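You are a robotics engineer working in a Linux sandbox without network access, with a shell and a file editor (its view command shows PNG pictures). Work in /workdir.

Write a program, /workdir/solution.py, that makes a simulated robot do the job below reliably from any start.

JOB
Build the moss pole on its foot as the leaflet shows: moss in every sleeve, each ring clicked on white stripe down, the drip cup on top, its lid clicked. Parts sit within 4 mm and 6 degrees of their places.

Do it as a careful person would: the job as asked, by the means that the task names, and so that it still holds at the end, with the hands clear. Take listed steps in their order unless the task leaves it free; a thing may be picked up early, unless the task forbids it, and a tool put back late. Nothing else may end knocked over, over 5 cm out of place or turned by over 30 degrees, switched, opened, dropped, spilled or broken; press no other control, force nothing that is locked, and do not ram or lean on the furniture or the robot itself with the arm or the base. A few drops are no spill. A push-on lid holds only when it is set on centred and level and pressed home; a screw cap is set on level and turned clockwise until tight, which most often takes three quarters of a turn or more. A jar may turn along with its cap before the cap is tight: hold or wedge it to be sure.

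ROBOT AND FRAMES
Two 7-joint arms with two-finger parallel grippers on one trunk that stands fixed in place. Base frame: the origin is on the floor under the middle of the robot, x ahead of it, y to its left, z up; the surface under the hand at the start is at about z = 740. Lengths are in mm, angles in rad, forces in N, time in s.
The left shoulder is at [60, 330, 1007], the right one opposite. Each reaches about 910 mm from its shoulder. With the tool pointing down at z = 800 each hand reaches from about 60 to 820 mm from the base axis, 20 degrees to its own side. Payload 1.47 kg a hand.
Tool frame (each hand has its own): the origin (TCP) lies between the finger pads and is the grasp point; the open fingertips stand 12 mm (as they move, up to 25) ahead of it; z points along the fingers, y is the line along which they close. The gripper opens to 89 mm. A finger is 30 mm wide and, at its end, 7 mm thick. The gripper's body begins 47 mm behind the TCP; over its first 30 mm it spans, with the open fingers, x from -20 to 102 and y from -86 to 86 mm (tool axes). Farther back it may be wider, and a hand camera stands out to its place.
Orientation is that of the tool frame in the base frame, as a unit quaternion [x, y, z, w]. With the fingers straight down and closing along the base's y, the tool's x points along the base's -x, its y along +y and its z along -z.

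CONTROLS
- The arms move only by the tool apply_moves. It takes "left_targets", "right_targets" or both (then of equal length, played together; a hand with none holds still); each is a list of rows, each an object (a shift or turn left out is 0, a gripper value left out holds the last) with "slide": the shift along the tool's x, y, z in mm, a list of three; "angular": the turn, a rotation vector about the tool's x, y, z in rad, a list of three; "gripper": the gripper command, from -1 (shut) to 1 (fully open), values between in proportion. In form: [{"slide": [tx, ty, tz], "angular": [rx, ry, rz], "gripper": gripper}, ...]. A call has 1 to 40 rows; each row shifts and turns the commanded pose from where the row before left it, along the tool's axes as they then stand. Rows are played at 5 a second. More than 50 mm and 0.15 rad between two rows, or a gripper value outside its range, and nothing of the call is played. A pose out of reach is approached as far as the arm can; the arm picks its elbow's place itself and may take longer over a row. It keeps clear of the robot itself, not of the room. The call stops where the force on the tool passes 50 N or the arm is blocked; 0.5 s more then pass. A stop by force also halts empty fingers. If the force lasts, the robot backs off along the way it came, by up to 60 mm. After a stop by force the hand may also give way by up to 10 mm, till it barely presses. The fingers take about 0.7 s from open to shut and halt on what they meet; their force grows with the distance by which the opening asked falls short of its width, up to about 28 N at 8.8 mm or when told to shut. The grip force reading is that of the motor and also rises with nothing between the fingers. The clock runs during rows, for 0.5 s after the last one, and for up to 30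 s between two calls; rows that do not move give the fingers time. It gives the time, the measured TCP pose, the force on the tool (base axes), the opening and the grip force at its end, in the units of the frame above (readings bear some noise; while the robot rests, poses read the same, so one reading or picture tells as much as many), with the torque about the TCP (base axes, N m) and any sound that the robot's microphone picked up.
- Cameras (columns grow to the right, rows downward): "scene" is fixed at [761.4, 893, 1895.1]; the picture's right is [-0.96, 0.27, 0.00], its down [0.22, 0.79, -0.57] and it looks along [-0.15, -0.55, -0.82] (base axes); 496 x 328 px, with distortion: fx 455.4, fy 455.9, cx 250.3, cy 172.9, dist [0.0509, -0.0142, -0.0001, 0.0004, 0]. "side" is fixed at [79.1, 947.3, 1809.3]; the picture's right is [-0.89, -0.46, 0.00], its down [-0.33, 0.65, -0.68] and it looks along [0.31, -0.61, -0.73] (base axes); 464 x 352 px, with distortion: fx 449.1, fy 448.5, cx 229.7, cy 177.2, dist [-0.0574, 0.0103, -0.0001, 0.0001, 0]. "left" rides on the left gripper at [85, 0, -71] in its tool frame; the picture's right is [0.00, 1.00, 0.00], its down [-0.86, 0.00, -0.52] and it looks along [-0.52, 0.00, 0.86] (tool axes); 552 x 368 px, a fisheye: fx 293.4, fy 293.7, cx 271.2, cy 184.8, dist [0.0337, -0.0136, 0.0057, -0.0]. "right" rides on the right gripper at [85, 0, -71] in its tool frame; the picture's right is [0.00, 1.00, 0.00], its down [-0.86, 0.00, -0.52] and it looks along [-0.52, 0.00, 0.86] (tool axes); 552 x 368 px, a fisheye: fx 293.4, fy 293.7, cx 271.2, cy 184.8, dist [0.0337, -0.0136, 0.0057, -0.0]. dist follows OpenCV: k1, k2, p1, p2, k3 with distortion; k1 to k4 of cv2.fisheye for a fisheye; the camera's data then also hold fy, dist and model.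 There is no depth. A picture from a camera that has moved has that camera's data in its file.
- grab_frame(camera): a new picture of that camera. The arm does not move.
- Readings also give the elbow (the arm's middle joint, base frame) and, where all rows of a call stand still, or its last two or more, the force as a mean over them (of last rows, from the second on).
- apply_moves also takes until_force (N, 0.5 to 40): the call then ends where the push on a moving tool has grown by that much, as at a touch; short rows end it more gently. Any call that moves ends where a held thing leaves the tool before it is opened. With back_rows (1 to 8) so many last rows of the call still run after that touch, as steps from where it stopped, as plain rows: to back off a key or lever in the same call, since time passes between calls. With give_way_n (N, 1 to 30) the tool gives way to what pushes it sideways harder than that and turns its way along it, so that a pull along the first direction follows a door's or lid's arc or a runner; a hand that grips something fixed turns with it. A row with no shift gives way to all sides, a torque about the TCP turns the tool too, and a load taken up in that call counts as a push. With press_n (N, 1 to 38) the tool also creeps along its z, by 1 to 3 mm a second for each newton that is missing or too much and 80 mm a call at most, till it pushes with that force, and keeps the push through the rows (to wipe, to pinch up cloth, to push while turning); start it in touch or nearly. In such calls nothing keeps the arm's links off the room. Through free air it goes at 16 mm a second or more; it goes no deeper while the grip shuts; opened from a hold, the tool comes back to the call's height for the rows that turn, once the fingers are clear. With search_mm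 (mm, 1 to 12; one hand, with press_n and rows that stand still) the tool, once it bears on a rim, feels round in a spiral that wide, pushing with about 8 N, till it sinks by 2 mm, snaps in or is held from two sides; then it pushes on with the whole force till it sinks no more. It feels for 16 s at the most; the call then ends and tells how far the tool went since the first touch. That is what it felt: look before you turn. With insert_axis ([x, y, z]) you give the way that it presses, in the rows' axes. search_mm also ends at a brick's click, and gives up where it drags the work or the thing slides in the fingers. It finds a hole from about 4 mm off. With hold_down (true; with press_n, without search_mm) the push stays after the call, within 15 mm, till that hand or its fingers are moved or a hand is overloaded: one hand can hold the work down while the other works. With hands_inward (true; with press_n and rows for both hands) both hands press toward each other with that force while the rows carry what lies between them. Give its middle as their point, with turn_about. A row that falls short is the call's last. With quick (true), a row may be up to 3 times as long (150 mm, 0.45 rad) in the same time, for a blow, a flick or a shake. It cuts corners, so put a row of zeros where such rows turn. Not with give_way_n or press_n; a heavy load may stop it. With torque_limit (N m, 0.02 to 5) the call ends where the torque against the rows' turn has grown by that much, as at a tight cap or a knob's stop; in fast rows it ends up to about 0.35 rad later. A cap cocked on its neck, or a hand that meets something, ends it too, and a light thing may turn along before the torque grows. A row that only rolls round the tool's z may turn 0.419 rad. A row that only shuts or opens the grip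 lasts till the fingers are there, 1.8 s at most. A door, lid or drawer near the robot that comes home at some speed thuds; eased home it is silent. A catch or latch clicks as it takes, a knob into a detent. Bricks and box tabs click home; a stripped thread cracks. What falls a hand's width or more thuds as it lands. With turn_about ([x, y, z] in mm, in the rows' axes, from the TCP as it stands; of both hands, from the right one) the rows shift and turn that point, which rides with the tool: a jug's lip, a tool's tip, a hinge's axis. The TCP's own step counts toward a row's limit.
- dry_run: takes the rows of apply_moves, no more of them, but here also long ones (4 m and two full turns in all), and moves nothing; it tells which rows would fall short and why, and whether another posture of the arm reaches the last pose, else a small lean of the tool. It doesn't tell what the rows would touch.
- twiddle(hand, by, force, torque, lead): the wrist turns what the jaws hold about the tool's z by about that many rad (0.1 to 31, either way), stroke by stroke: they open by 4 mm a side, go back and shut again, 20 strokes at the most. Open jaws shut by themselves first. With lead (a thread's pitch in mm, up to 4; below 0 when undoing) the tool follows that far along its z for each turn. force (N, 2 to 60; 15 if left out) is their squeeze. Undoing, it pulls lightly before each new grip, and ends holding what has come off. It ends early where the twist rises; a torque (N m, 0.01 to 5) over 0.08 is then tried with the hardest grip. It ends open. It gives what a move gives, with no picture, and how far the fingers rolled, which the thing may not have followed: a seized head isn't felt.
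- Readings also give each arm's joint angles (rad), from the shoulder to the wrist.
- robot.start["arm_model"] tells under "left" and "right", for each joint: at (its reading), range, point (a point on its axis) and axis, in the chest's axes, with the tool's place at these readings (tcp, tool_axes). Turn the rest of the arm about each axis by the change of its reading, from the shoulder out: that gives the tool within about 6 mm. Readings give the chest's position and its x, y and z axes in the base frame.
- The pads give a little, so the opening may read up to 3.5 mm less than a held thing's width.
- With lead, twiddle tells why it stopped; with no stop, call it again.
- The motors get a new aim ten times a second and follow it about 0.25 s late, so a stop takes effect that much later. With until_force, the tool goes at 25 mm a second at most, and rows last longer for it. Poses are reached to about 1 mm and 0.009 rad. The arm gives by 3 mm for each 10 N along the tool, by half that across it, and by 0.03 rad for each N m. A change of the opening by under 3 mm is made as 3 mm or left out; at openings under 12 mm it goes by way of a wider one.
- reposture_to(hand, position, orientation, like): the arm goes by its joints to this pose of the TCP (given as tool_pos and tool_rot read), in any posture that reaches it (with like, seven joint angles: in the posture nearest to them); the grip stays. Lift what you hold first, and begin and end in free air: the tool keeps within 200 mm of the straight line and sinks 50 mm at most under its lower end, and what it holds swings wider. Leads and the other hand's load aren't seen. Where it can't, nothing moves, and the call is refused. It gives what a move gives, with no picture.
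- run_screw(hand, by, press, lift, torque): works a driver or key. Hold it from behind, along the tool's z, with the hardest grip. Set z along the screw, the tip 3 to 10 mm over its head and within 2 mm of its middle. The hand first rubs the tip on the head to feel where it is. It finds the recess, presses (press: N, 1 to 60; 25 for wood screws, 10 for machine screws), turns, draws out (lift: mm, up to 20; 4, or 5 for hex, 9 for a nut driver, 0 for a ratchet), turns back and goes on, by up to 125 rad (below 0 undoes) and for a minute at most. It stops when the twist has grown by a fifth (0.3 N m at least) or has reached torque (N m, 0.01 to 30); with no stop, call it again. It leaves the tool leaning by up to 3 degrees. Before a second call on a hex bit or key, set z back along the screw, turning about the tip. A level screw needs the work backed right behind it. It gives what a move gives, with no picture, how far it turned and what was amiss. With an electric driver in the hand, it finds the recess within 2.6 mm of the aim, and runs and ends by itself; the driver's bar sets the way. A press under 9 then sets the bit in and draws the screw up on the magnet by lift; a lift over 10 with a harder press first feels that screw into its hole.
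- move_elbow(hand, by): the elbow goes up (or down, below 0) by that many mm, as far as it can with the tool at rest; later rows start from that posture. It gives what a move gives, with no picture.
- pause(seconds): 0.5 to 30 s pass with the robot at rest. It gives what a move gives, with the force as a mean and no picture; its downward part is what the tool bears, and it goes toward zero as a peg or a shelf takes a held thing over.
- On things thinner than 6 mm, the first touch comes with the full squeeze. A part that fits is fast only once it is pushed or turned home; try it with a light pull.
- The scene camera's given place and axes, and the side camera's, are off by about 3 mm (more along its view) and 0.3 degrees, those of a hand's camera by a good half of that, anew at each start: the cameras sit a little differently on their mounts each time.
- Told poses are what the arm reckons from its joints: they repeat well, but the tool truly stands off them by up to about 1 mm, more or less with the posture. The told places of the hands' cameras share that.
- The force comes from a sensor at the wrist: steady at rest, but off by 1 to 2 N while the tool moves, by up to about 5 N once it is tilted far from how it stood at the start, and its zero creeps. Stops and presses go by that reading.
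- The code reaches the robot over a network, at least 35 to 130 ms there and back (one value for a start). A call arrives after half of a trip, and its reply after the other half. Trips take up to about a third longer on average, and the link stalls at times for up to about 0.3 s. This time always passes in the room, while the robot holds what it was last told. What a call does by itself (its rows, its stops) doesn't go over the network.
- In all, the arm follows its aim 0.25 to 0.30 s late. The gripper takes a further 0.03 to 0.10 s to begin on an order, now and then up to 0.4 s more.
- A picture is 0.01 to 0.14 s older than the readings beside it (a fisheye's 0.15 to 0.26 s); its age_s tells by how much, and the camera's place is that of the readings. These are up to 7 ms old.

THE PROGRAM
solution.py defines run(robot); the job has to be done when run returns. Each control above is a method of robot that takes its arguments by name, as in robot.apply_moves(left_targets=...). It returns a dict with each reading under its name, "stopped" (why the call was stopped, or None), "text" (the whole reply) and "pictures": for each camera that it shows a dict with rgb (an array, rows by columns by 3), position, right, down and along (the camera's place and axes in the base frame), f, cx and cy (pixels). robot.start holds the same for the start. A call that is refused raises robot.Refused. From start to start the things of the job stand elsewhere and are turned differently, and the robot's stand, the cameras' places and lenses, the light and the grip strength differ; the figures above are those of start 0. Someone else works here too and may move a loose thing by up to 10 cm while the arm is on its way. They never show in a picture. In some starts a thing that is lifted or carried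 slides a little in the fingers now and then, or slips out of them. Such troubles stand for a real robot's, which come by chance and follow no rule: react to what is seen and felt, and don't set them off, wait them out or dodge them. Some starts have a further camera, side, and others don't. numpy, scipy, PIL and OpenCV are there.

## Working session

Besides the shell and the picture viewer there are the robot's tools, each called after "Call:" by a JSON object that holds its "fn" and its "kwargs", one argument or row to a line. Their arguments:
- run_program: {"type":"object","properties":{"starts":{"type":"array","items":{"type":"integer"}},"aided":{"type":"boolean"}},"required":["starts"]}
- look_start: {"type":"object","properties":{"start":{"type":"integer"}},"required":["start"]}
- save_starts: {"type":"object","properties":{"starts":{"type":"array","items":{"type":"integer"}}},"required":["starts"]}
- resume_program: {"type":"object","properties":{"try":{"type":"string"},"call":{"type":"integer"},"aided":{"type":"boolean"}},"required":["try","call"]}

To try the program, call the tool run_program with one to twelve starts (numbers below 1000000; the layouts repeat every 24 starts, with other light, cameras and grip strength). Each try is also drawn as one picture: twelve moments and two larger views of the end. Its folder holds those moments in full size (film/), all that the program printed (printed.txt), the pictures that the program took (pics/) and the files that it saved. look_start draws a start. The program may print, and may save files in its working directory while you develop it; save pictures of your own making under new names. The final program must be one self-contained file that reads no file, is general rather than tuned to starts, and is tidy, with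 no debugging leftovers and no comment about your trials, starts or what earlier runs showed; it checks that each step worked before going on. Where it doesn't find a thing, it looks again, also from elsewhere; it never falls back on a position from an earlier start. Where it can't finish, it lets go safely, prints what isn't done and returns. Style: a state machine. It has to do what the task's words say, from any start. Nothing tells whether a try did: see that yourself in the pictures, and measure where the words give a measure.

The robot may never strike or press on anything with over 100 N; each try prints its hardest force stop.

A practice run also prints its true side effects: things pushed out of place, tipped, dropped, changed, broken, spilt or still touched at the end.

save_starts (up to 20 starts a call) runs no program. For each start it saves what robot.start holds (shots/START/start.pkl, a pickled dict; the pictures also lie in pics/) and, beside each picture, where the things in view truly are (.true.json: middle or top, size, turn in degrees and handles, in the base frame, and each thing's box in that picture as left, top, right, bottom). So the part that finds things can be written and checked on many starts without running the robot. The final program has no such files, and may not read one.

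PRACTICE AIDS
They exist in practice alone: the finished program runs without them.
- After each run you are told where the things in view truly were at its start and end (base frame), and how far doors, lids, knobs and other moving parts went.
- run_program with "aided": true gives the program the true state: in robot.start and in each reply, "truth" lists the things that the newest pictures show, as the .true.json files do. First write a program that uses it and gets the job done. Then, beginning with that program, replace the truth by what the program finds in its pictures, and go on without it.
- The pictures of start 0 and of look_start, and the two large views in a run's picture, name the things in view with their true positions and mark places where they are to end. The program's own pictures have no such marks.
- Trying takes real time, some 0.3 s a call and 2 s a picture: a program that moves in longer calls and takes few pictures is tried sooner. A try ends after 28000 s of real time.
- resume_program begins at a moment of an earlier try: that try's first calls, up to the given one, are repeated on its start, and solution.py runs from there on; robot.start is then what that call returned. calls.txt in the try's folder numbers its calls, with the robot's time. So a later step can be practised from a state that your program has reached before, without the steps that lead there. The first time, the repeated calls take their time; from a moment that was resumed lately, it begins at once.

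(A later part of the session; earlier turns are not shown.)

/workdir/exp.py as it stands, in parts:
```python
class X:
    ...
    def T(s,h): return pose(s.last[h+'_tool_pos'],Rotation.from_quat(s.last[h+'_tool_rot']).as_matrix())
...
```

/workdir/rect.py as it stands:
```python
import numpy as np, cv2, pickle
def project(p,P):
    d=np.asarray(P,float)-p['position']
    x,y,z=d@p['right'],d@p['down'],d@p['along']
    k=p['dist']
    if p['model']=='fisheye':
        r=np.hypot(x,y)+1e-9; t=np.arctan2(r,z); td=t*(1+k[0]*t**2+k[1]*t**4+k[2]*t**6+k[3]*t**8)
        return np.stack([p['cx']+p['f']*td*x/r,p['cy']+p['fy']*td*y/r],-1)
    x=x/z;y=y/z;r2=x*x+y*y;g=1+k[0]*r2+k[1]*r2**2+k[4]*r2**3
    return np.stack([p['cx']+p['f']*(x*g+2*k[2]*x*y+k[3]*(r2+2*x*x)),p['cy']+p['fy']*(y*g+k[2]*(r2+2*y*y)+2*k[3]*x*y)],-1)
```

```bash
cd /workdir; cat $(ls -d runs/* | tail -1)/printed.txt | sed -e 's/  */ /g' | cut -c1-260 | head -62
```

```text
rep right [ 350. -380. 1130.] [False] dt 1.9 dq 1.12 err [-0.1 0.2 0.1] like [ 0.43 -0.42 -0.42 1.9 -0.16 1.88 -3.11] dev [ 0.13 -0.03 -0.09 -0. -0.03 0.01 0.05] None []
rep left [ 350. 330. 1130.] [False] dt 1.5 dq 0.51 err [-0.2 0.2 -0.2] like [ 0.57 -0.43 -0.42 1.91 -0.12 1.88 -2.96] dev [-0. -0. 0. 0. 0. -0. -0.] None []
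rep left [ 350. 60. 1130.] [ True] dt 2.4 dq 1.38 err [0.4 0. 0.2] like [ 1.95 -0.23 -1.13 1.65 -0.02 1.77 -2.3 ] dev [-0.05 0.03 0.03 -0. 0.02 0. -0.03] None []
rep left [377. 424. 830.] [False] dt 6.9 dq 5.42 err [0.4 0.2 0. ] like [ 0.44 -0.3 -0.77 2.71 -0.33 0.68 3.1 ] dev [-0.1 0.03 0.11 0. 0.06 -0.01 -0.04] None []
rep left [377. 424. 830.] [ True] dt 6.1 dq 4.67 err [ 0.3 -0.3 -0.1] like [ 0.44 -0.3 -0.77 2.71 -0.33 0.68 -1.61] dev [-0.02 0.01 0.02 0. 0.01 -0. -0.01] None []
rep left [377. 424. 830.] [ True] dt 1.8 dq 0.77 err [0.6 0.3 0.1] like [ 0.81 -0.28 -0.85 2.7 -0.98 0.9 -0.85] dev [-0.05 0.02 0.05 0. 0.02 -0.02 -0.02] None []
rep left [377. 424. 900.] [False] dt 5.3 dq 3.92 err [ 0.1 -0.2 0.2] like [ 0.2 -0.44 -0.48 2.62 -0.25 0.93 3.05] dev [-0.01 0. 0.01 0. 0. -0. 0. ] None []
rep left [377. 424. 900.] [ True] dt 3.0 dq 1.91 err [ 0.4 0. -0.3] like [ 0.23 -0.36 -0.66 2.54 0.07 1.01 1.15] dev [-0.03 0.01 0.03 -0. 0.02 0. -0.01] None []
rep left [377. 424. 830.] [ True] dt 1.7 dq 0.77 err [-0.1 0.1 0.1] like [ 0.87 -0.18 -1.4 2.53 0.33 0.92 0.82] dev [-0.03 0.04 0.03 -0. 0.04 0.01 -0.03] None []
rep left [350. 300. 980.] [ True] dt 5.0 dq 3.66 err [-0.2 -0.3 0.2] like [ 0.44 -0.67 -0.28 2.56 -0.18 1.23 -2.86] dev [ 0.02 -0.01 -0.02 0. -0.01 0. 0.01] None []
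rep left [323. 193. 890.] [ True] dt 1.3 dq 0.41 err [0.3 0.5 0.1] like [ 0.87 -0.54 -0.39 2.74 -0.25 0.93 -2.46] dev [-0.01 0. 0.01 -0. 0. -0. -0. ] None []
sl left [ 0. 0. 63.] dt 1.3 got [ 0.1 -0.6 63. ] None []
grip left 0 0.0 22.8 dt 1.6
sl left [ 0. 0. -120.] dt 1.6 got [ 0.9 -0.8 -119.8] None []
rep left [ 400. 120. 1000.] [ True] dt 4.3 dq 3.10 err [-0.1 -0.1 0.2] like [ 1.36 -0.33 -1.43 2.59 1.33 1.34 0.64] dev [-0.02 0.02 0.02 -0. 0.01 0.02 0. ] None []
rep right [ 400. -100. 1020.] [ True] dt 5.7 dq 4.45 err [-0.3 0. -0.3] like [ 1.11 -0.6 -0.82 2.56 0.75 0.8 1.4 ] dev [-0.04 0.03 0.04 -0.01 0.04 0.03 -0.03] None []
rep right [ 400. -330. 1100.] [False] dt 5.8 dq 4.33 err [-0.2 -0.4 -0.4] like [ 0.47 -0.5 -0.35 2.1 -0.16 1.52 -2.97] dev [ 0.01 -0. -0.01 0. -0.01 0. 0.01] None []
rep left [ 420. 100. 1000.] [ True] dt 4.2 dq 3.03 err [ 0.2 -0.6 0.1] like [ 1.54 -0.27 -0.89 2.11 -0.22 1.21 -2.39] dev [-0.03 0.01 0.03 0. 0.01 -0.01 -0.01] None []
rep right [ 420. -100. 1010.] [ True] dt 5.6 dq 4.28 err [-0.5 -0.1 -0.3] like [ 1.18 -0.51 -0.91 2.5 0.8 0.82 1.32] dev [-0.05 0.04 0.04 -0.01 0.04 0.03 -0.03] None []
rep left [ 420. 100. 1000.] [ True] dt 2.9 dq 1.58 err [ 0.4 -0.2 0.4] like [ 1.54 -0.27 -0.89 2.11 -0.22 1.21 -0.82] dev [-0.09 0.03 0.08 0. 0.04 -0.01 -0.03] None []
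rep left [323. 193. 890.] [ True] dt 2.7 dq 1.61 err [-0.1 -0.1 -0.3] like [ 0.87 -0.54 -0.39 2.74 -0.25 0.93 -2.46] dev [-0.01 0. 0.01 -0. 0.01 -0. -0.01] None []
sl left [ 0. 0. 62.] dt 1.2 got [-0.4 -0.1 62. ] None []
grip left 89 88.8 0.2 dt 1.5
sl left [ 0. 0. -120.] dt 1.6 got [ 0.8 0. -120.5] None []
rep left [ 420. 100. 1000.] [ True] dt 2.6 dq 1.64 err [ 0.7 -0.3 -0.4] like [ 1.54 -0.27 -0.89 2.11 -0.22 1.21 -0.82] dev [-0.06 0.02 0.05 -0. 0.03 -0. -0.02] None []
rep left [ 400. 330. 1100.] [False] dt 3.3 dq 2.13 err [-0.5 0. -0.4] like [ 0.47 -0.5 -0.35 2.09 -0.16 1.52 -2.97] dev [ 0.01 -0. -0. 0.01 -0. -0. 0. ] None []
rep right [ 400. -330. 1100.] [False] dt 5.6 dq 4.26 err [ 0.1 -0.3 0.3] like [ 0.47 -0.5 -0.35 2.1 -0.16 1.52 -2.97] dev [ 0.01 0. -0.01 -0. -0. 0. 0. ] None []
rep right [ 300. -386. 950.] [ True] dt 4.2 dq 3.03 err [ 0. -0.6 0.3] like [ 0.21 -0.88 -0.37 2.74 -0.3 1.26 0.06] dev [ 0.02 -0. -0.02 -0. -0.01 0.01 0.01] None []
REFUSED right [ 193. -386. 829.] [False] [[ 0.5 -1.06 -0.54 3.13 2.41 -0.81 -2.53]] it found no way there; nothing moved
rep right [ 213. -386. 832.] [ True] dt 4.6 dq 2.98 err [ 0.2 -0.6 -0.1] like [ 0.66 -0.46 -0.76 2.81 2.67 -0.73 -2.82] dev [ 0.05 -0.02 -0.04 0.01 -0.04 -0.01 0.05] None []
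every row is in reach
rep right [ 330. -386. 980.] [ True] dt 4.6 dq 2.92 err [ 0.1 -0.2 -0.2] like [ 0.3 -0.77 -0.4 2.59 -0.29 1.29 0.09] dev [-0.03 0.01 0.02 0. 0.02 -0.01 -0.02] None []
rep right [ 213. -386. 832.] [ True] dt 1.2 dq 0.32 err [-0.5 0. -0.4] like [ 0.27 -0.62 -0.56 2.91 -0.39 1.21 0.08] dev [-0.02 0.01 0.03 0. 0.02 -0.01 -0.01] None []
every row is in reach
rep right [ 400. -330. 1000.] [False] dt 4.4 dq 3.04 err [0.5 0.1 0.2] like [ 0.45 -0.5 -0.38 2.38 -0.19 1.24 -2.97] dev [ 0.02 0. -0.02 -0. -0.01 0. 0. ] None []
rep right [ 308. -463. 853.] [ True] dt 7.3 dq 5.83 err [ 0.2 -0.2 -0.2] like [-0.1 -0.52 -0.43 2.84 -0.29 0.8 2.87] dev [-0.05 0.02 0.06 -0. 0.04 -0.01 -0.03] None []
sl right [ 0. 0. 60.] dt 1.3 got [ 0.2 0.3 59.6] None []
grip right 0 54.1 28.0 dt 1.8
sl right [ 0. 0. -120.] dt 1.6 got [ 1.200e+00 -1.000e-01 -1.205e+02] None []
rep right [ 420. -60. 1000.] [ True] dt 6.6 dq 5.16 err [-0.4 0.3 -0.1] like [ 1.89 -0.23 -1.16 2.04 -0.23 1.21 -2.31] dev [-0.07 0.03 0.06 0. 0.04 -0.01 -0.03] None []
rep left [420. 80. 985.] [ True] dt 5.1 dq 3.80 err [0. 0.5 0. ] like [ 1.4 -0.38 -1.22 2.53 1.26 0.98 0.83] dev [-0.05 0.05 0.03 -0. 0.03 0.05 -0.01] None []
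rep left [420. 130. 985.] [ True] dt 1.1 dq 0.16 err [-0.4 0. -0.2] like [ 1.24 -0.39 -1.23 2.53 1.13 1.09 0.85] dev [-0.02 0.01 0.01 0. 0.01 0.01 -0.01] None []
REFUSED right [ 420. -60. 1000.] [ True] [[ 1.41 -0.4 -1.16 2.51 1.29 0.93 0.88]] it found no way there; nothing moved
rep right [ 308. -463. 893.] [ True] dt 6.8 dq 5.19 err [0.4 0.2 0. ] like [-0.15 -0.61 -0.35 2.78 -0.24 0.96 2.85] dev [-0.02 0.01 0.02 -0. 0.02 -0. -0.01] None []
sl right [ 0. 0. 99.] dt 1.4 got [ 0.8 -0.7 99.5] None []
grip right 89 88.8 0.1 dt 1.0
sl right [ 0. 0. -120.] dt 1.6 got [ 5.000e-01 -1.000e-01 -1.208e+02] None []
rep right [ 398. -373. 850.] [False] dt 7.4 dq 5.87 err [-0.5 -0.1 -0.2] like [ 0.57 -0.31 -0.71 2.66 -0.3 0.75 -3.04] dev [ 0.02 -0.01 -0.02 0. -0.01 0. 0.02] None []
sl right [ 0. 0. 60.] dt 1.3 got [-0.1 0.5 59.2] None []
grip right 0 17.7 28.2 dt 1.5
sl right [ 0. 0. -120.] dt 1.6 got [ 1.000e-01 -5.000e-01 -1.191e+02] None []
rep right [ 420. -60. 1000.] [ True] dt 2.0 dq 1.12 err [-0.4 0.5 0.3] like [ 1.89 -0.23 -1.16 2.04 -0.23 1.21 -2.31] dev [-0.06 0.03 0.04 -0. 0.03 -0. -0.02] None []
rep left [420. 80. 985.] [ True] dt 1.0 dq 0.17 err [0.1 0. 0.4] like [ 1.4 -0.38 -1.22 2.53 1.26 0.98 0.83] dev [-0.04 0.04 0.02 -0.01 0.02 0.04 -0.01] None []
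rep left [420. 130. 985.] [ True] dt 1.1 dq 0.15 err [-0.1 0.6 0. ] like [ 1.24 -0.39 -1.23 2.53 1.13 1.09 0.85] dev [-0.03 0.03 0.02 -0. 0.02 0.02 -0.01] None []
REFUSED right [ 420. -60. 1000.] [ True] [[ 1.41 -0.4 -1.16 2.51 1.29 0.93 0.88]] it found no way there; nothing moved
rep right [ 398. -373. 890.] [False] dt 2.6 dq 1.40 err [-0.4 0. 0.3] like [ 0.43 -0.39 -0.55 2.61 -0.26 0.89 -3.06] dev [ 0. -0. -0. 0. -0. 0. 0.] None []
sl right [ 0. 0. 99.] dt 1.4 got [-0.6 0.1 99.4] None []
grip right 89 88.8 0.0 dt 1.2
sl right [ 0. 0. -120.] dt 1.7 got [ 0.2 -0.4 -120.4] None []
rep right [ 493. -233. 836.] [ True] dt 2.4 dq 1.54 err [0.3 0. 0.3] like [ 2.3 -0.24 -2.07 2.31 -0.32 0.74 -2.69] dev [-0.09 -0.05 0.09 -0.01 -0.08 0.02 0.06] None []
sl right [ 0. 0. 60.] dt 1.3 got [-0.1 0.3 61.1] None []
grip right 0 55.9 27.4 dt 1.8
```

```bash
cd /workdir; cat > show.py <<'E'
import sys,pickle,cv2,numpy as np
def mosaic(ims,cols,out='/workdir/v/a.png',scale=1.0):
    h=max(i.shape[0] for i in ims); w=max(i.shape[1] for i in ims)
    ims=[cv2.copyMakeBorder(i,0,h-i.shape[0],0,w-i.shape[1],0) for i in ims]
    while len(ims)%cols: ims.append(np.zeros_like(ims[0]))
    m=np.vstack([np.hstack(ims[i:i+cols]) for i in range(0,len(ims),cols)])
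    if scale!=1: m=cv2.resize(m,None,fx=scale,fy=scale,interpolation=cv2.INTER_CUBIC if scale>1 else cv2.INTER_AREA)
    cv2.imwrite(out,m)
if __name__=='__main__':
    R=sys.argv[1]; ims=[]
    for n in sys.argv[3:]:
        im=np.ascontiguousarray(pickle.load(open(f'{R}/{n}.pkl','rb'))['rgb'][:,:,::-1]); cv2.putText(im,n,(3,14),0,.5,(0,0,255),1); ims.append(im)
    mosaic(ims,int(sys.argv[2]))
E
python - <<'E'
import pickle
for n in ['sv2','ly4','sl0','sl3']:
    p=pickle.load(open(f'/workdir/runs/006_start14/{n}.pkl','rb')); print(n,[t['centre'] for t in p['truth'] if 'sleeve' in t['name']])
E
python show.py runs/006_start14 3 sv0 sv1 sv2 ly0 ly2 ly4 gr0 sl2 tr1 cup1 lid1 ring1
```

```text
sv2 [[377.0, 424.0, 764.0], [224.0, 235.0, 791.0], [323.0, 193.0, 791.0]]
ly4 [[377.0, 424.0, 764.0], [224.0, 235.0, 791.0], [323.0, 193.0, 791.0]]
sl0 [[377.0, 424.0, 764.0], [224.0, 235.0, 791.0], [323.0, 193.0, 791.0]]
sl3 [[377.0, 424.0, 764.0], [224.0, 235.0, 791.0], [281.0, 149.0, 791.0]]
```

View /workdir/v/a.png

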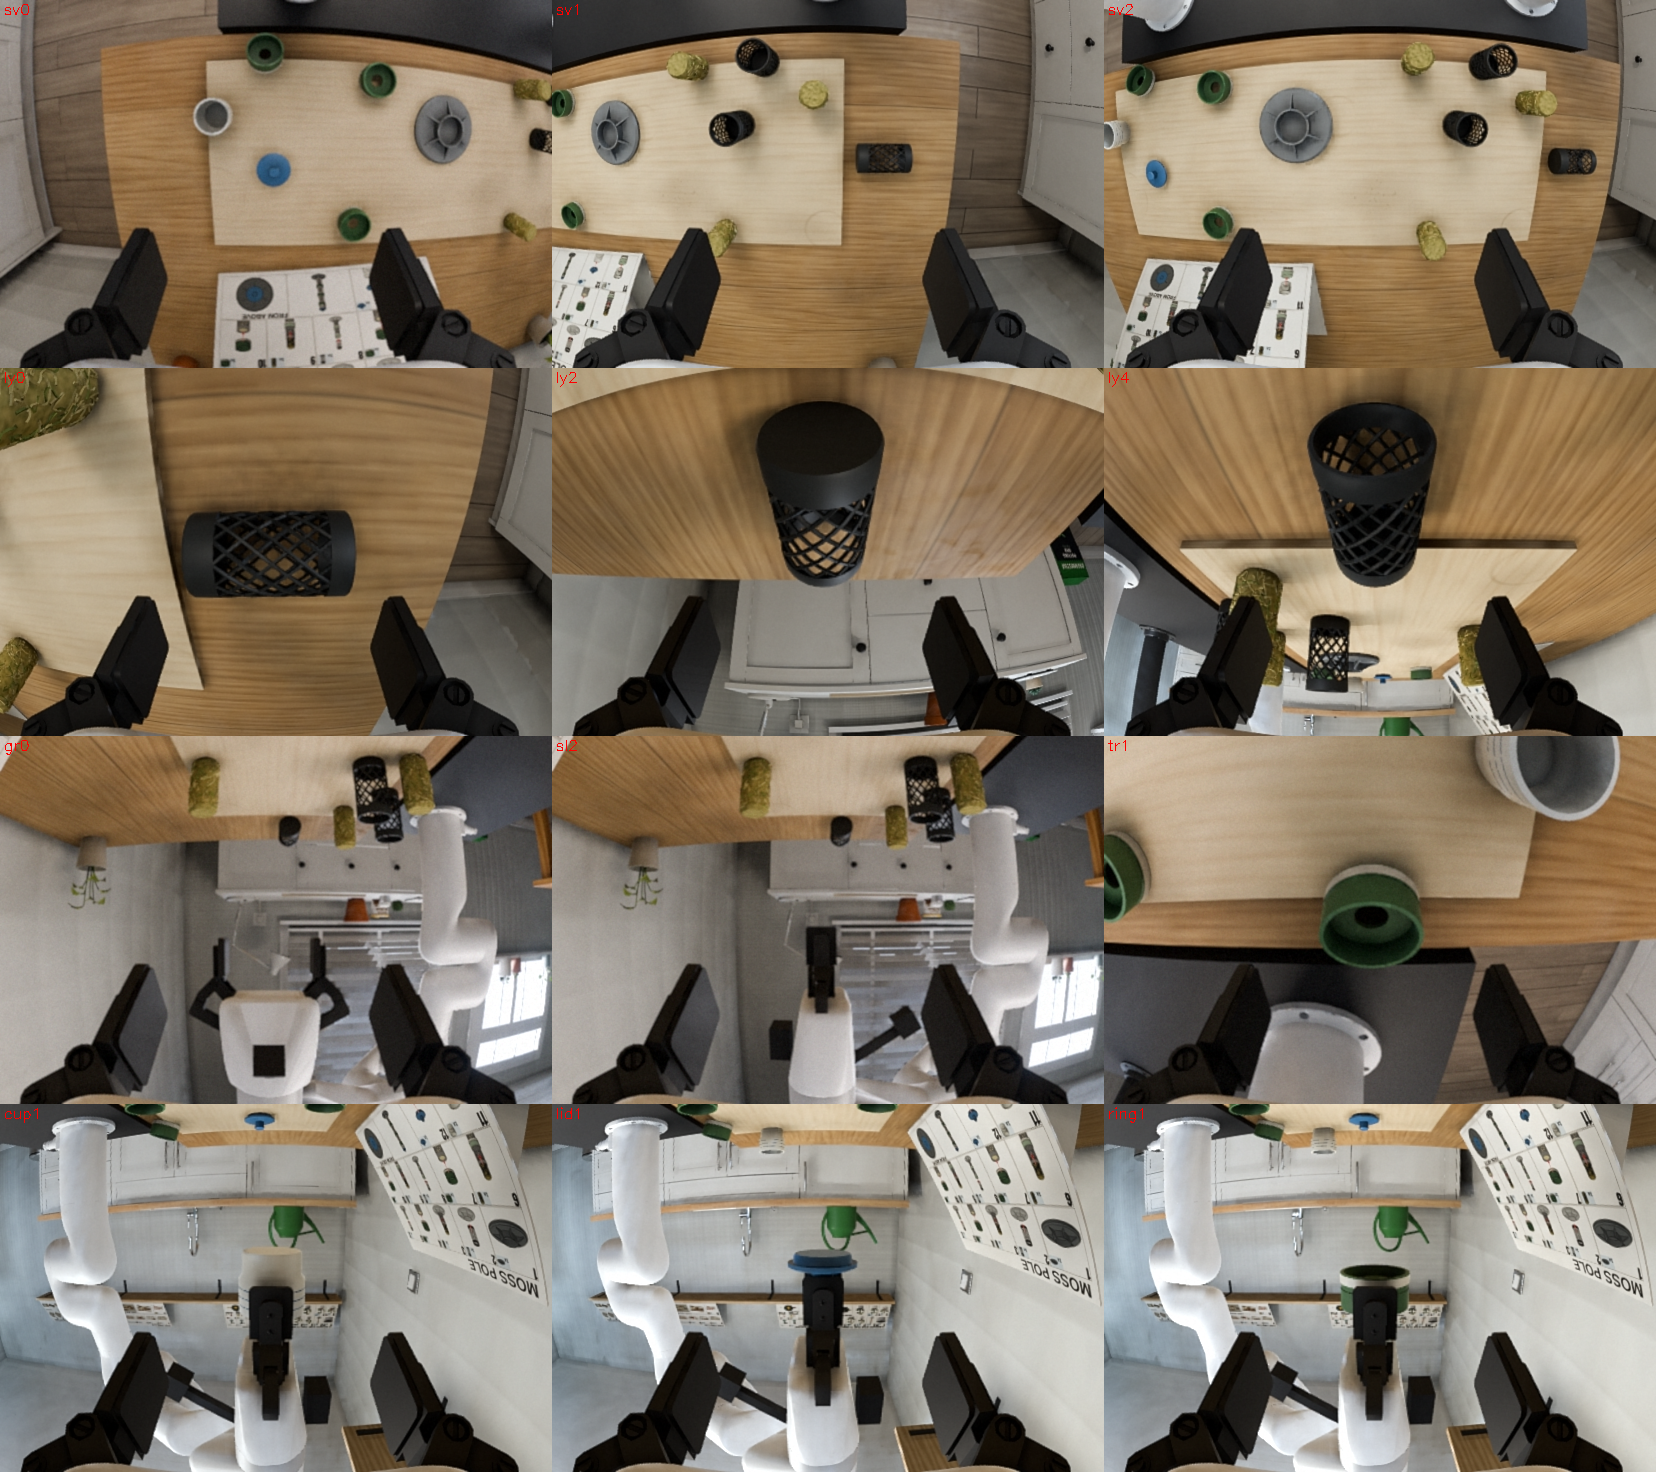

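```bash
cd /workdir; python - <<'E'
import pickle,cv2,numpy as np
from rect import project
from show import mosaic
def rect(n,c,xr,zr,s):
    p=pickle.load(open(f'runs/006_start14/{n}.pkl','rb'))
    X,Z=np.meshgrid(np.arange(xr[0],xr[1],1/s),np.arange(zr[1],zr[0],-1/s))
    P=np.stack([X+c[0],np.full_like(X,c[1]),Z+c[2]],-1)
    uv=project(p,P).astype(np.float32)
    im=cv2.remap(p['rgb'][:,:,::-1],uv[...,0],uv[...,1],cv2.INTER_CUBIC)
    im=(255*(im/255.)**0.7).astype(np.uint8).copy()
    for x in range(int(np.ceil(xr[0]/10))*10,xr[1],10):
        for z in range(int(np.ceil(zr[0]/10))*10,zr[1],10):
            cv2.circle(im,(int((x-xr[0])*s),int((zr[1]-z)*s)),1 if (x%50 or z%50) else 3,(0,0,255),-1)
    return im
mosaic([rect('gr0',(420,100,1000),(-130,130),(-40,170),2.1),rect('sl2',(420,100,1000),(-130,130),(-40,170),2.1),rect('cup1',(420,-60,1000),(-130,130),(-40,170),2.1),
 rect('cup1',(420,-60,1000),(-39,39),(-55,15),7),rect('lid1',(420,-60,1000),(-39,39),(-55,15),7),rect('ring1',(420,-60,1000),(-39,39),(-55,15),7)],3)
E
```

```text
(no output)
```

View /workdir/v/a.png

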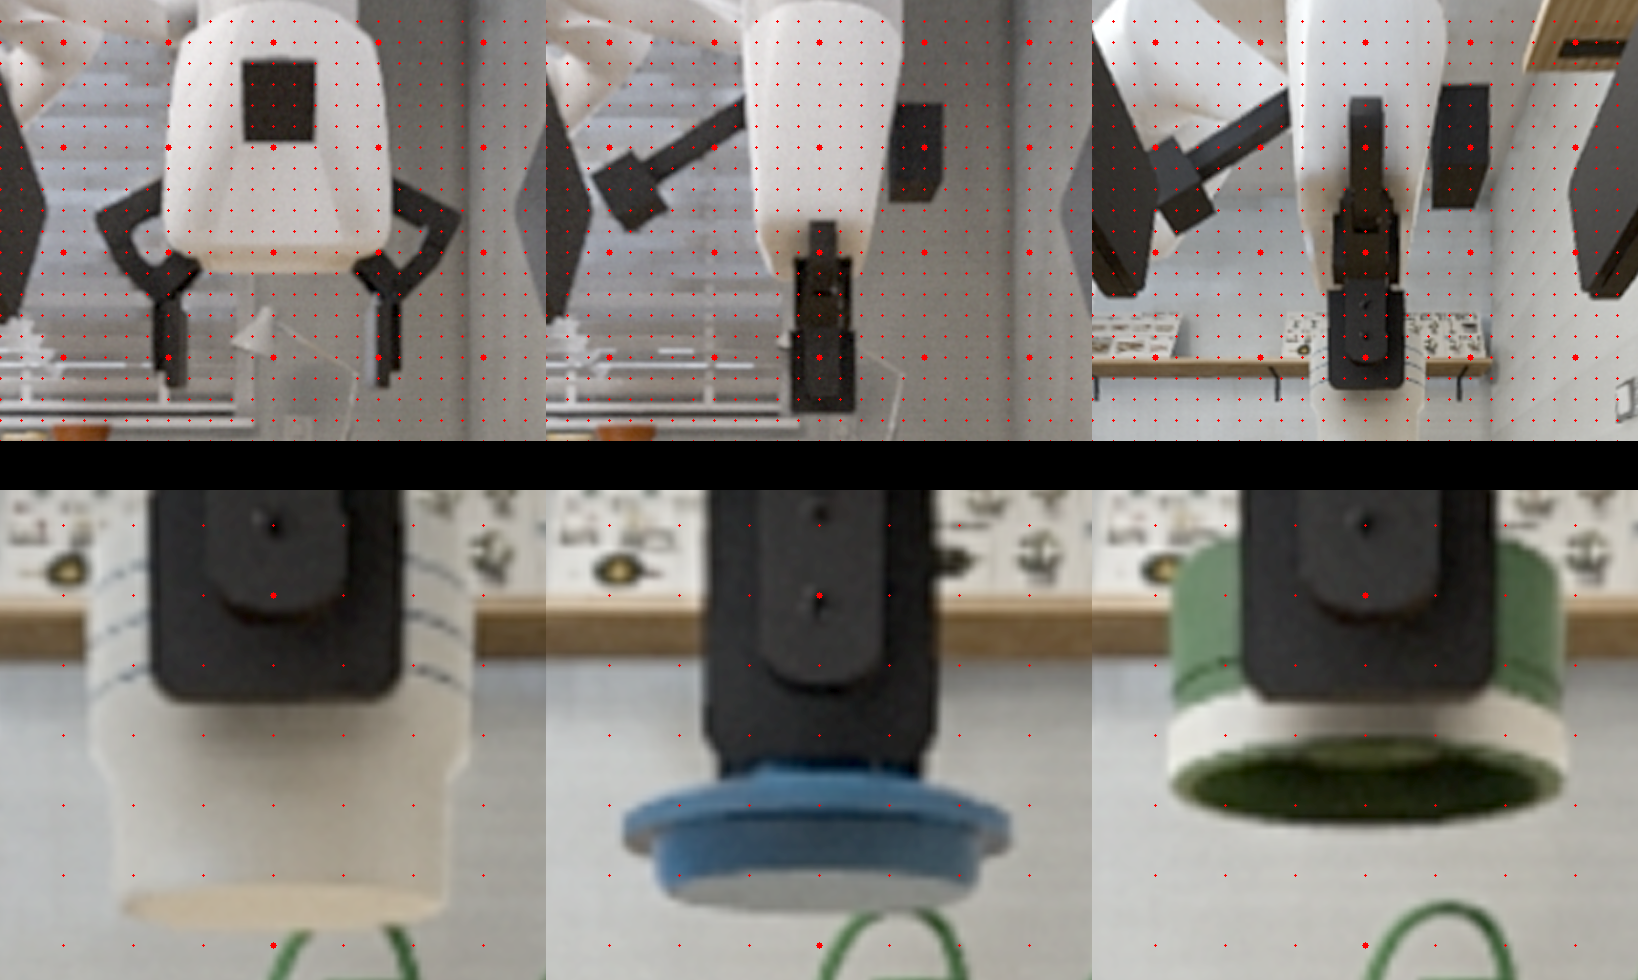

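```bash
cd /workdir; cat > colstat.py <<'E'
import pickle,json,glob,cv2,numpy as np
from rect import project
def lin(rgb): return ((rgb/255.+0.055)/1.055)**2.4
prof={'sleeve':(24,0,85),'core':(20,2,77),'ring':(28,9,29),'cup':(24,0,50),'lid':(28,7,10),'foot':(62,0,10)}
def mask(p,t,er=2):
    k=t['name'].split()[-1]; r,z0,z1=prof[k]; a=np.linspace(0,6.28,40)
    P=np.vstack([np.c_[r*np.cos(a),r*np.sin(a),a*0+z] for z in (z0,z1)])+[t['centre'][0],t['centre'][1],749]
    uv=project(p,P); m=np.zeros(p['rgb'].shape[:2],np.uint8); cv2.fillConvexPoly(m,cv2.convexHull(np.round(uv).astype(np.int32)),1); return m
S={}; B=[]
for s in range(24):
    d=pickle.load(open(f'shots/{s}/start.pkl','rb'))
    for c in ('left','right'):
        p=d['pictures'][c]; T=json.load(open(f'shots/{s}/pics/000_{c}.true.json'))['things']
        L=np.log(cv2.GaussianBlur(lin(p['rgb']),(0,0),0.8)); F=np.dstack([L[...,0]-L[...,1],L[...,2]-L[...,1],L[...,1]])
        b=[t for t in T if 'board' in t['name']]
        if not b: continue
        b=b[0]['centre']
        def rect(x0,x1,y0,y1,z):
            X,Y=np.meshgrid(np.arange(x0,x1,1.),np.arange(y0,y1,1.)); uv=np.round(project(p,np.stack([X+b[0],Y+b[1],X*0+z],-1))).astype(int).reshape(-1,2)
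            uv=uv[(uv[:,0]>=0)&(uv[:,0]<552)&(uv[:,1]>=0)&(uv[:,1]<368)]; m=np.zeros((368,552),np.uint8); m[uv[:,1],uv[:,0]]=1; return m
        ms=[(t['name'].split()[-1],mask(p,t),t['tilt']) for t in T if t['name'].split()[-1] in prof]
        tot=sum(cv2.dilate(m,np.ones((5,5))) for _,m,_ in ms); ok=np.ones((368,552),bool); ok[225:]=False
        bm=(rect(-140,140,-400,400,749)>0)&(tot==0)&ok
        if bm.sum()<2000: continue
        ref=np.median(F[bm],0); B.append(ref)
        S.setdefault('board',[]).append(F[bm]-ref)
        tm=((rect(-150,150,440,520,740)|rect(-150,150,-500,-440,740)|rect(-190,-175,-400,400,740))>0)&(tot==0)&ok
        if tm.sum()>200: S.setdefault('table',[]).append(F[tm]-ref)
        for k,m,tilt in ms:
            m=(cv2.erode(m,np.ones((5,5)))>0)&(tot==1)&ok
            if m.sum()>60 and not tilt: S.setdefault(k,[]).append(F[m]-ref)
print('board ref',np.percentile(B,[0,10,50,90,100],axis=0).T.round(2))
img=np.full((800,1500,3),255,np.uint8)
col={'board':(0,200,255),'table':(0,80,200),'sleeve':(0,0,0),'core':(0,170,140),'ring':(0,150,0),'cup':(255,0,255),'lid':(255,0,0),'foot':(150,150,150)}
for k,v in S.items():
    med=np.array([np.median(a,0) for a in v]); allv=np.vstack([a[np.random.randint(len(a),size=150)] for a in v])
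    print(k,len(v),'medians',np.percentile(med,[0,50,100],axis=0).T.round(2).tolist(),'pix',np.percentile(allv,[5,95],axis=0).T.round(2).tolist())
    for u,w,l in allv[:4000]:
        cv2.circle(img,(int(500+u*220),int(400-w*190)),1,col[k],-1); cv2.circle(img,(int(1150+w*170),int(100-l*170)),1,col[k],-1)
cv2.imwrite('v/a.png',img)
E
python colstat.py
```

```text
board ref [[ 0.09  0.14  0.22  0.29  0.36]
 [-0.52 -0.46 -0.35 -0.25 -0.2 ]
 [-1.35 -1.17 -0.9  -0.68 -0.58]]
board 48 medians [[-0.0, 0.0, 0.0], [0.0, 0.0, 0.0], [-0.0, 0.0, 0.0]] pix [[-0.03, 0.07], [-0.15, 0.06], [-0.35, 0.14]]
table 48 medians [[0.26, 0.34, 0.39], [-0.66, -0.54, -0.33], [-0.97, -0.74, -0.34]] pix [[0.25, 0.44], [-0.74, -0.34], [-1.15, -0.42]]
foot 48 medians [[-0.28, -0.23, -0.16], [0.21, 0.31, 0.39], [-1.45, -1.1, -0.83]] pix [[-0.29, -0.15], [0.19, 0.38], [-2.62, -0.63]]
sleeve 115 medians [[-0.19, 0.0, 0.27], [-0.44, -0.04, 0.29], [-4.99, -3.41, -1.88]] pix [[-0.19, 0.3], [-0.44, 0.24], [-5.05, -1.14]]
core 106 medians [[0.01, 0.07, 0.2], [-1.53, -0.98, -0.51], [-1.92, -0.88, -0.26]] pix [[0.0, 0.21], [-1.61, -0.5], [-1.96, -0.23]]
ring 85 medians [[-1.1, -0.93, -0.58], [-0.87, -0.69, -0.35], [-2.64, -2.04, -1.23]] pix [[-1.19, -0.06], [-0.91, -0.39], [-3.33, -1.09]]
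lid 36 medians [[-1.63, -1.39, -1.04], [0.81, 0.97, 1.08], [-1.47, -1.2, -0.88]] pix [[-1.7, -0.76], [0.71, 1.09], [-2.03, -0.8]]
cup 31 medians [[-0.21, -0.15, -0.03], [-0.05, 0.15, 0.25], [-1.51, -0.62, -0.16]] pix [[-0.23, 0.03], [-0.1, 0.28], [-1.94, 0.16]]
```

View /workdir/v/a.png

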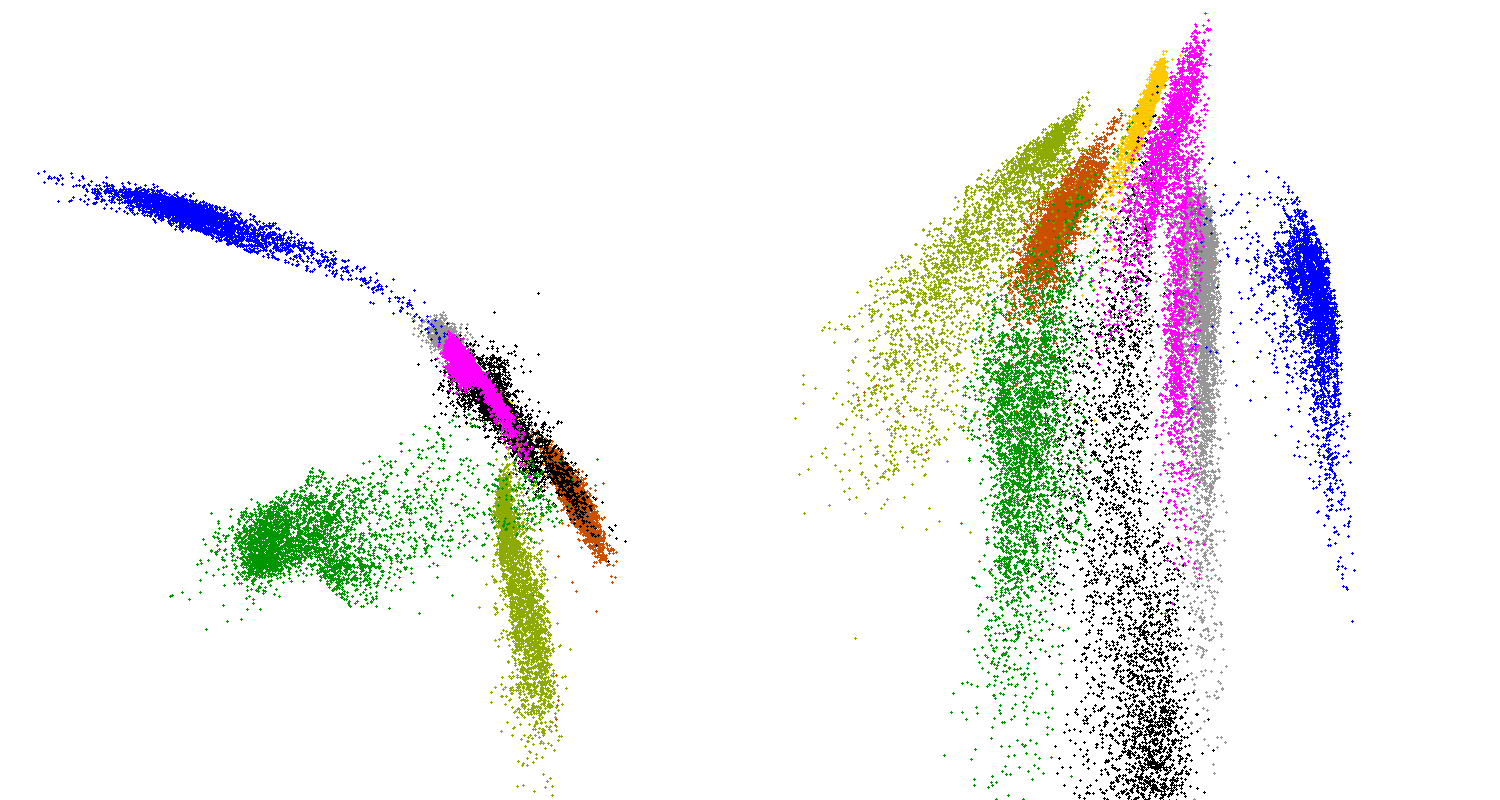

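```bash
cd /workdir; python - <<'E'
import pickle,cv2,numpy as np
from rect import project
from show import mosaic
from scipy.spatial.transform import Rotation as Rot
# average of the finger region, rectified on planes of the tool frame
acc={}; offs=[]
for s in range(24):
    d=pickle.load(open(f'shots/{s}/start.pkl','rb'))
    for c in ('left','right'):
        p=d['pictures'][c]; R=Rot.from_quat(d[c+'_tool_rot']).as_matrix(); t=np.array(d[c+'_tool_pos'])
        offs.append(np.r_[R.T@(p['position']-t),R.T@p['along'],p['f'],p['cx'],p['cy'],d[c+'_grip_width'],p['age_s']])
        A,B=np.meshgrid(np.arange(-45,45,.15),np.arange(25,-60,-.15))
        for name,P in {'inner':np.stack([A,A*0+44.4,B],-1),'near':np.stack([A*0+15,A+60,B],-1),'innerm':np.stack([A,A*0-44.4,B],-1)}.items():
            uv=project(p,P@R.T+t).astype(np.float32)
            im=cv2.remap(p['rgb'][:,:,::-1],uv[...,0],uv[...,1],cv2.INTER_CUBIC).astype(float)
            acc[name]=acc.get(name,0)+im/48
print(np.mean(offs,0).round(3),np.std(offs,0).round(3))
ims=[]
for k,v in acc.items():
    im=(255*(v/255)**0.5).astype(np.uint8).copy()
    for a in range(-45,45,5):
        for b in range(25,-60,-5): cv2.circle(im,(int((a+45)/.15),int((25-b)/.15)),1 if a or b else 4,(0,0,255),-1)
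    ims.append(im)
mosaic(ims[:2],2)
E
```

```text
[ 8.5080e+01 -9.7000e-02 -7.0415e+01 -5.1700e-01 -0.0000e+00  8.5600e-01
  2.9340e+02  2.7120e+02  1.8480e+02  8.8813e+01  2.1000e-01] [0.376 0.311 0.333 0.001 0.001 0.    0.    0.    0.    0.083 0.025]
```

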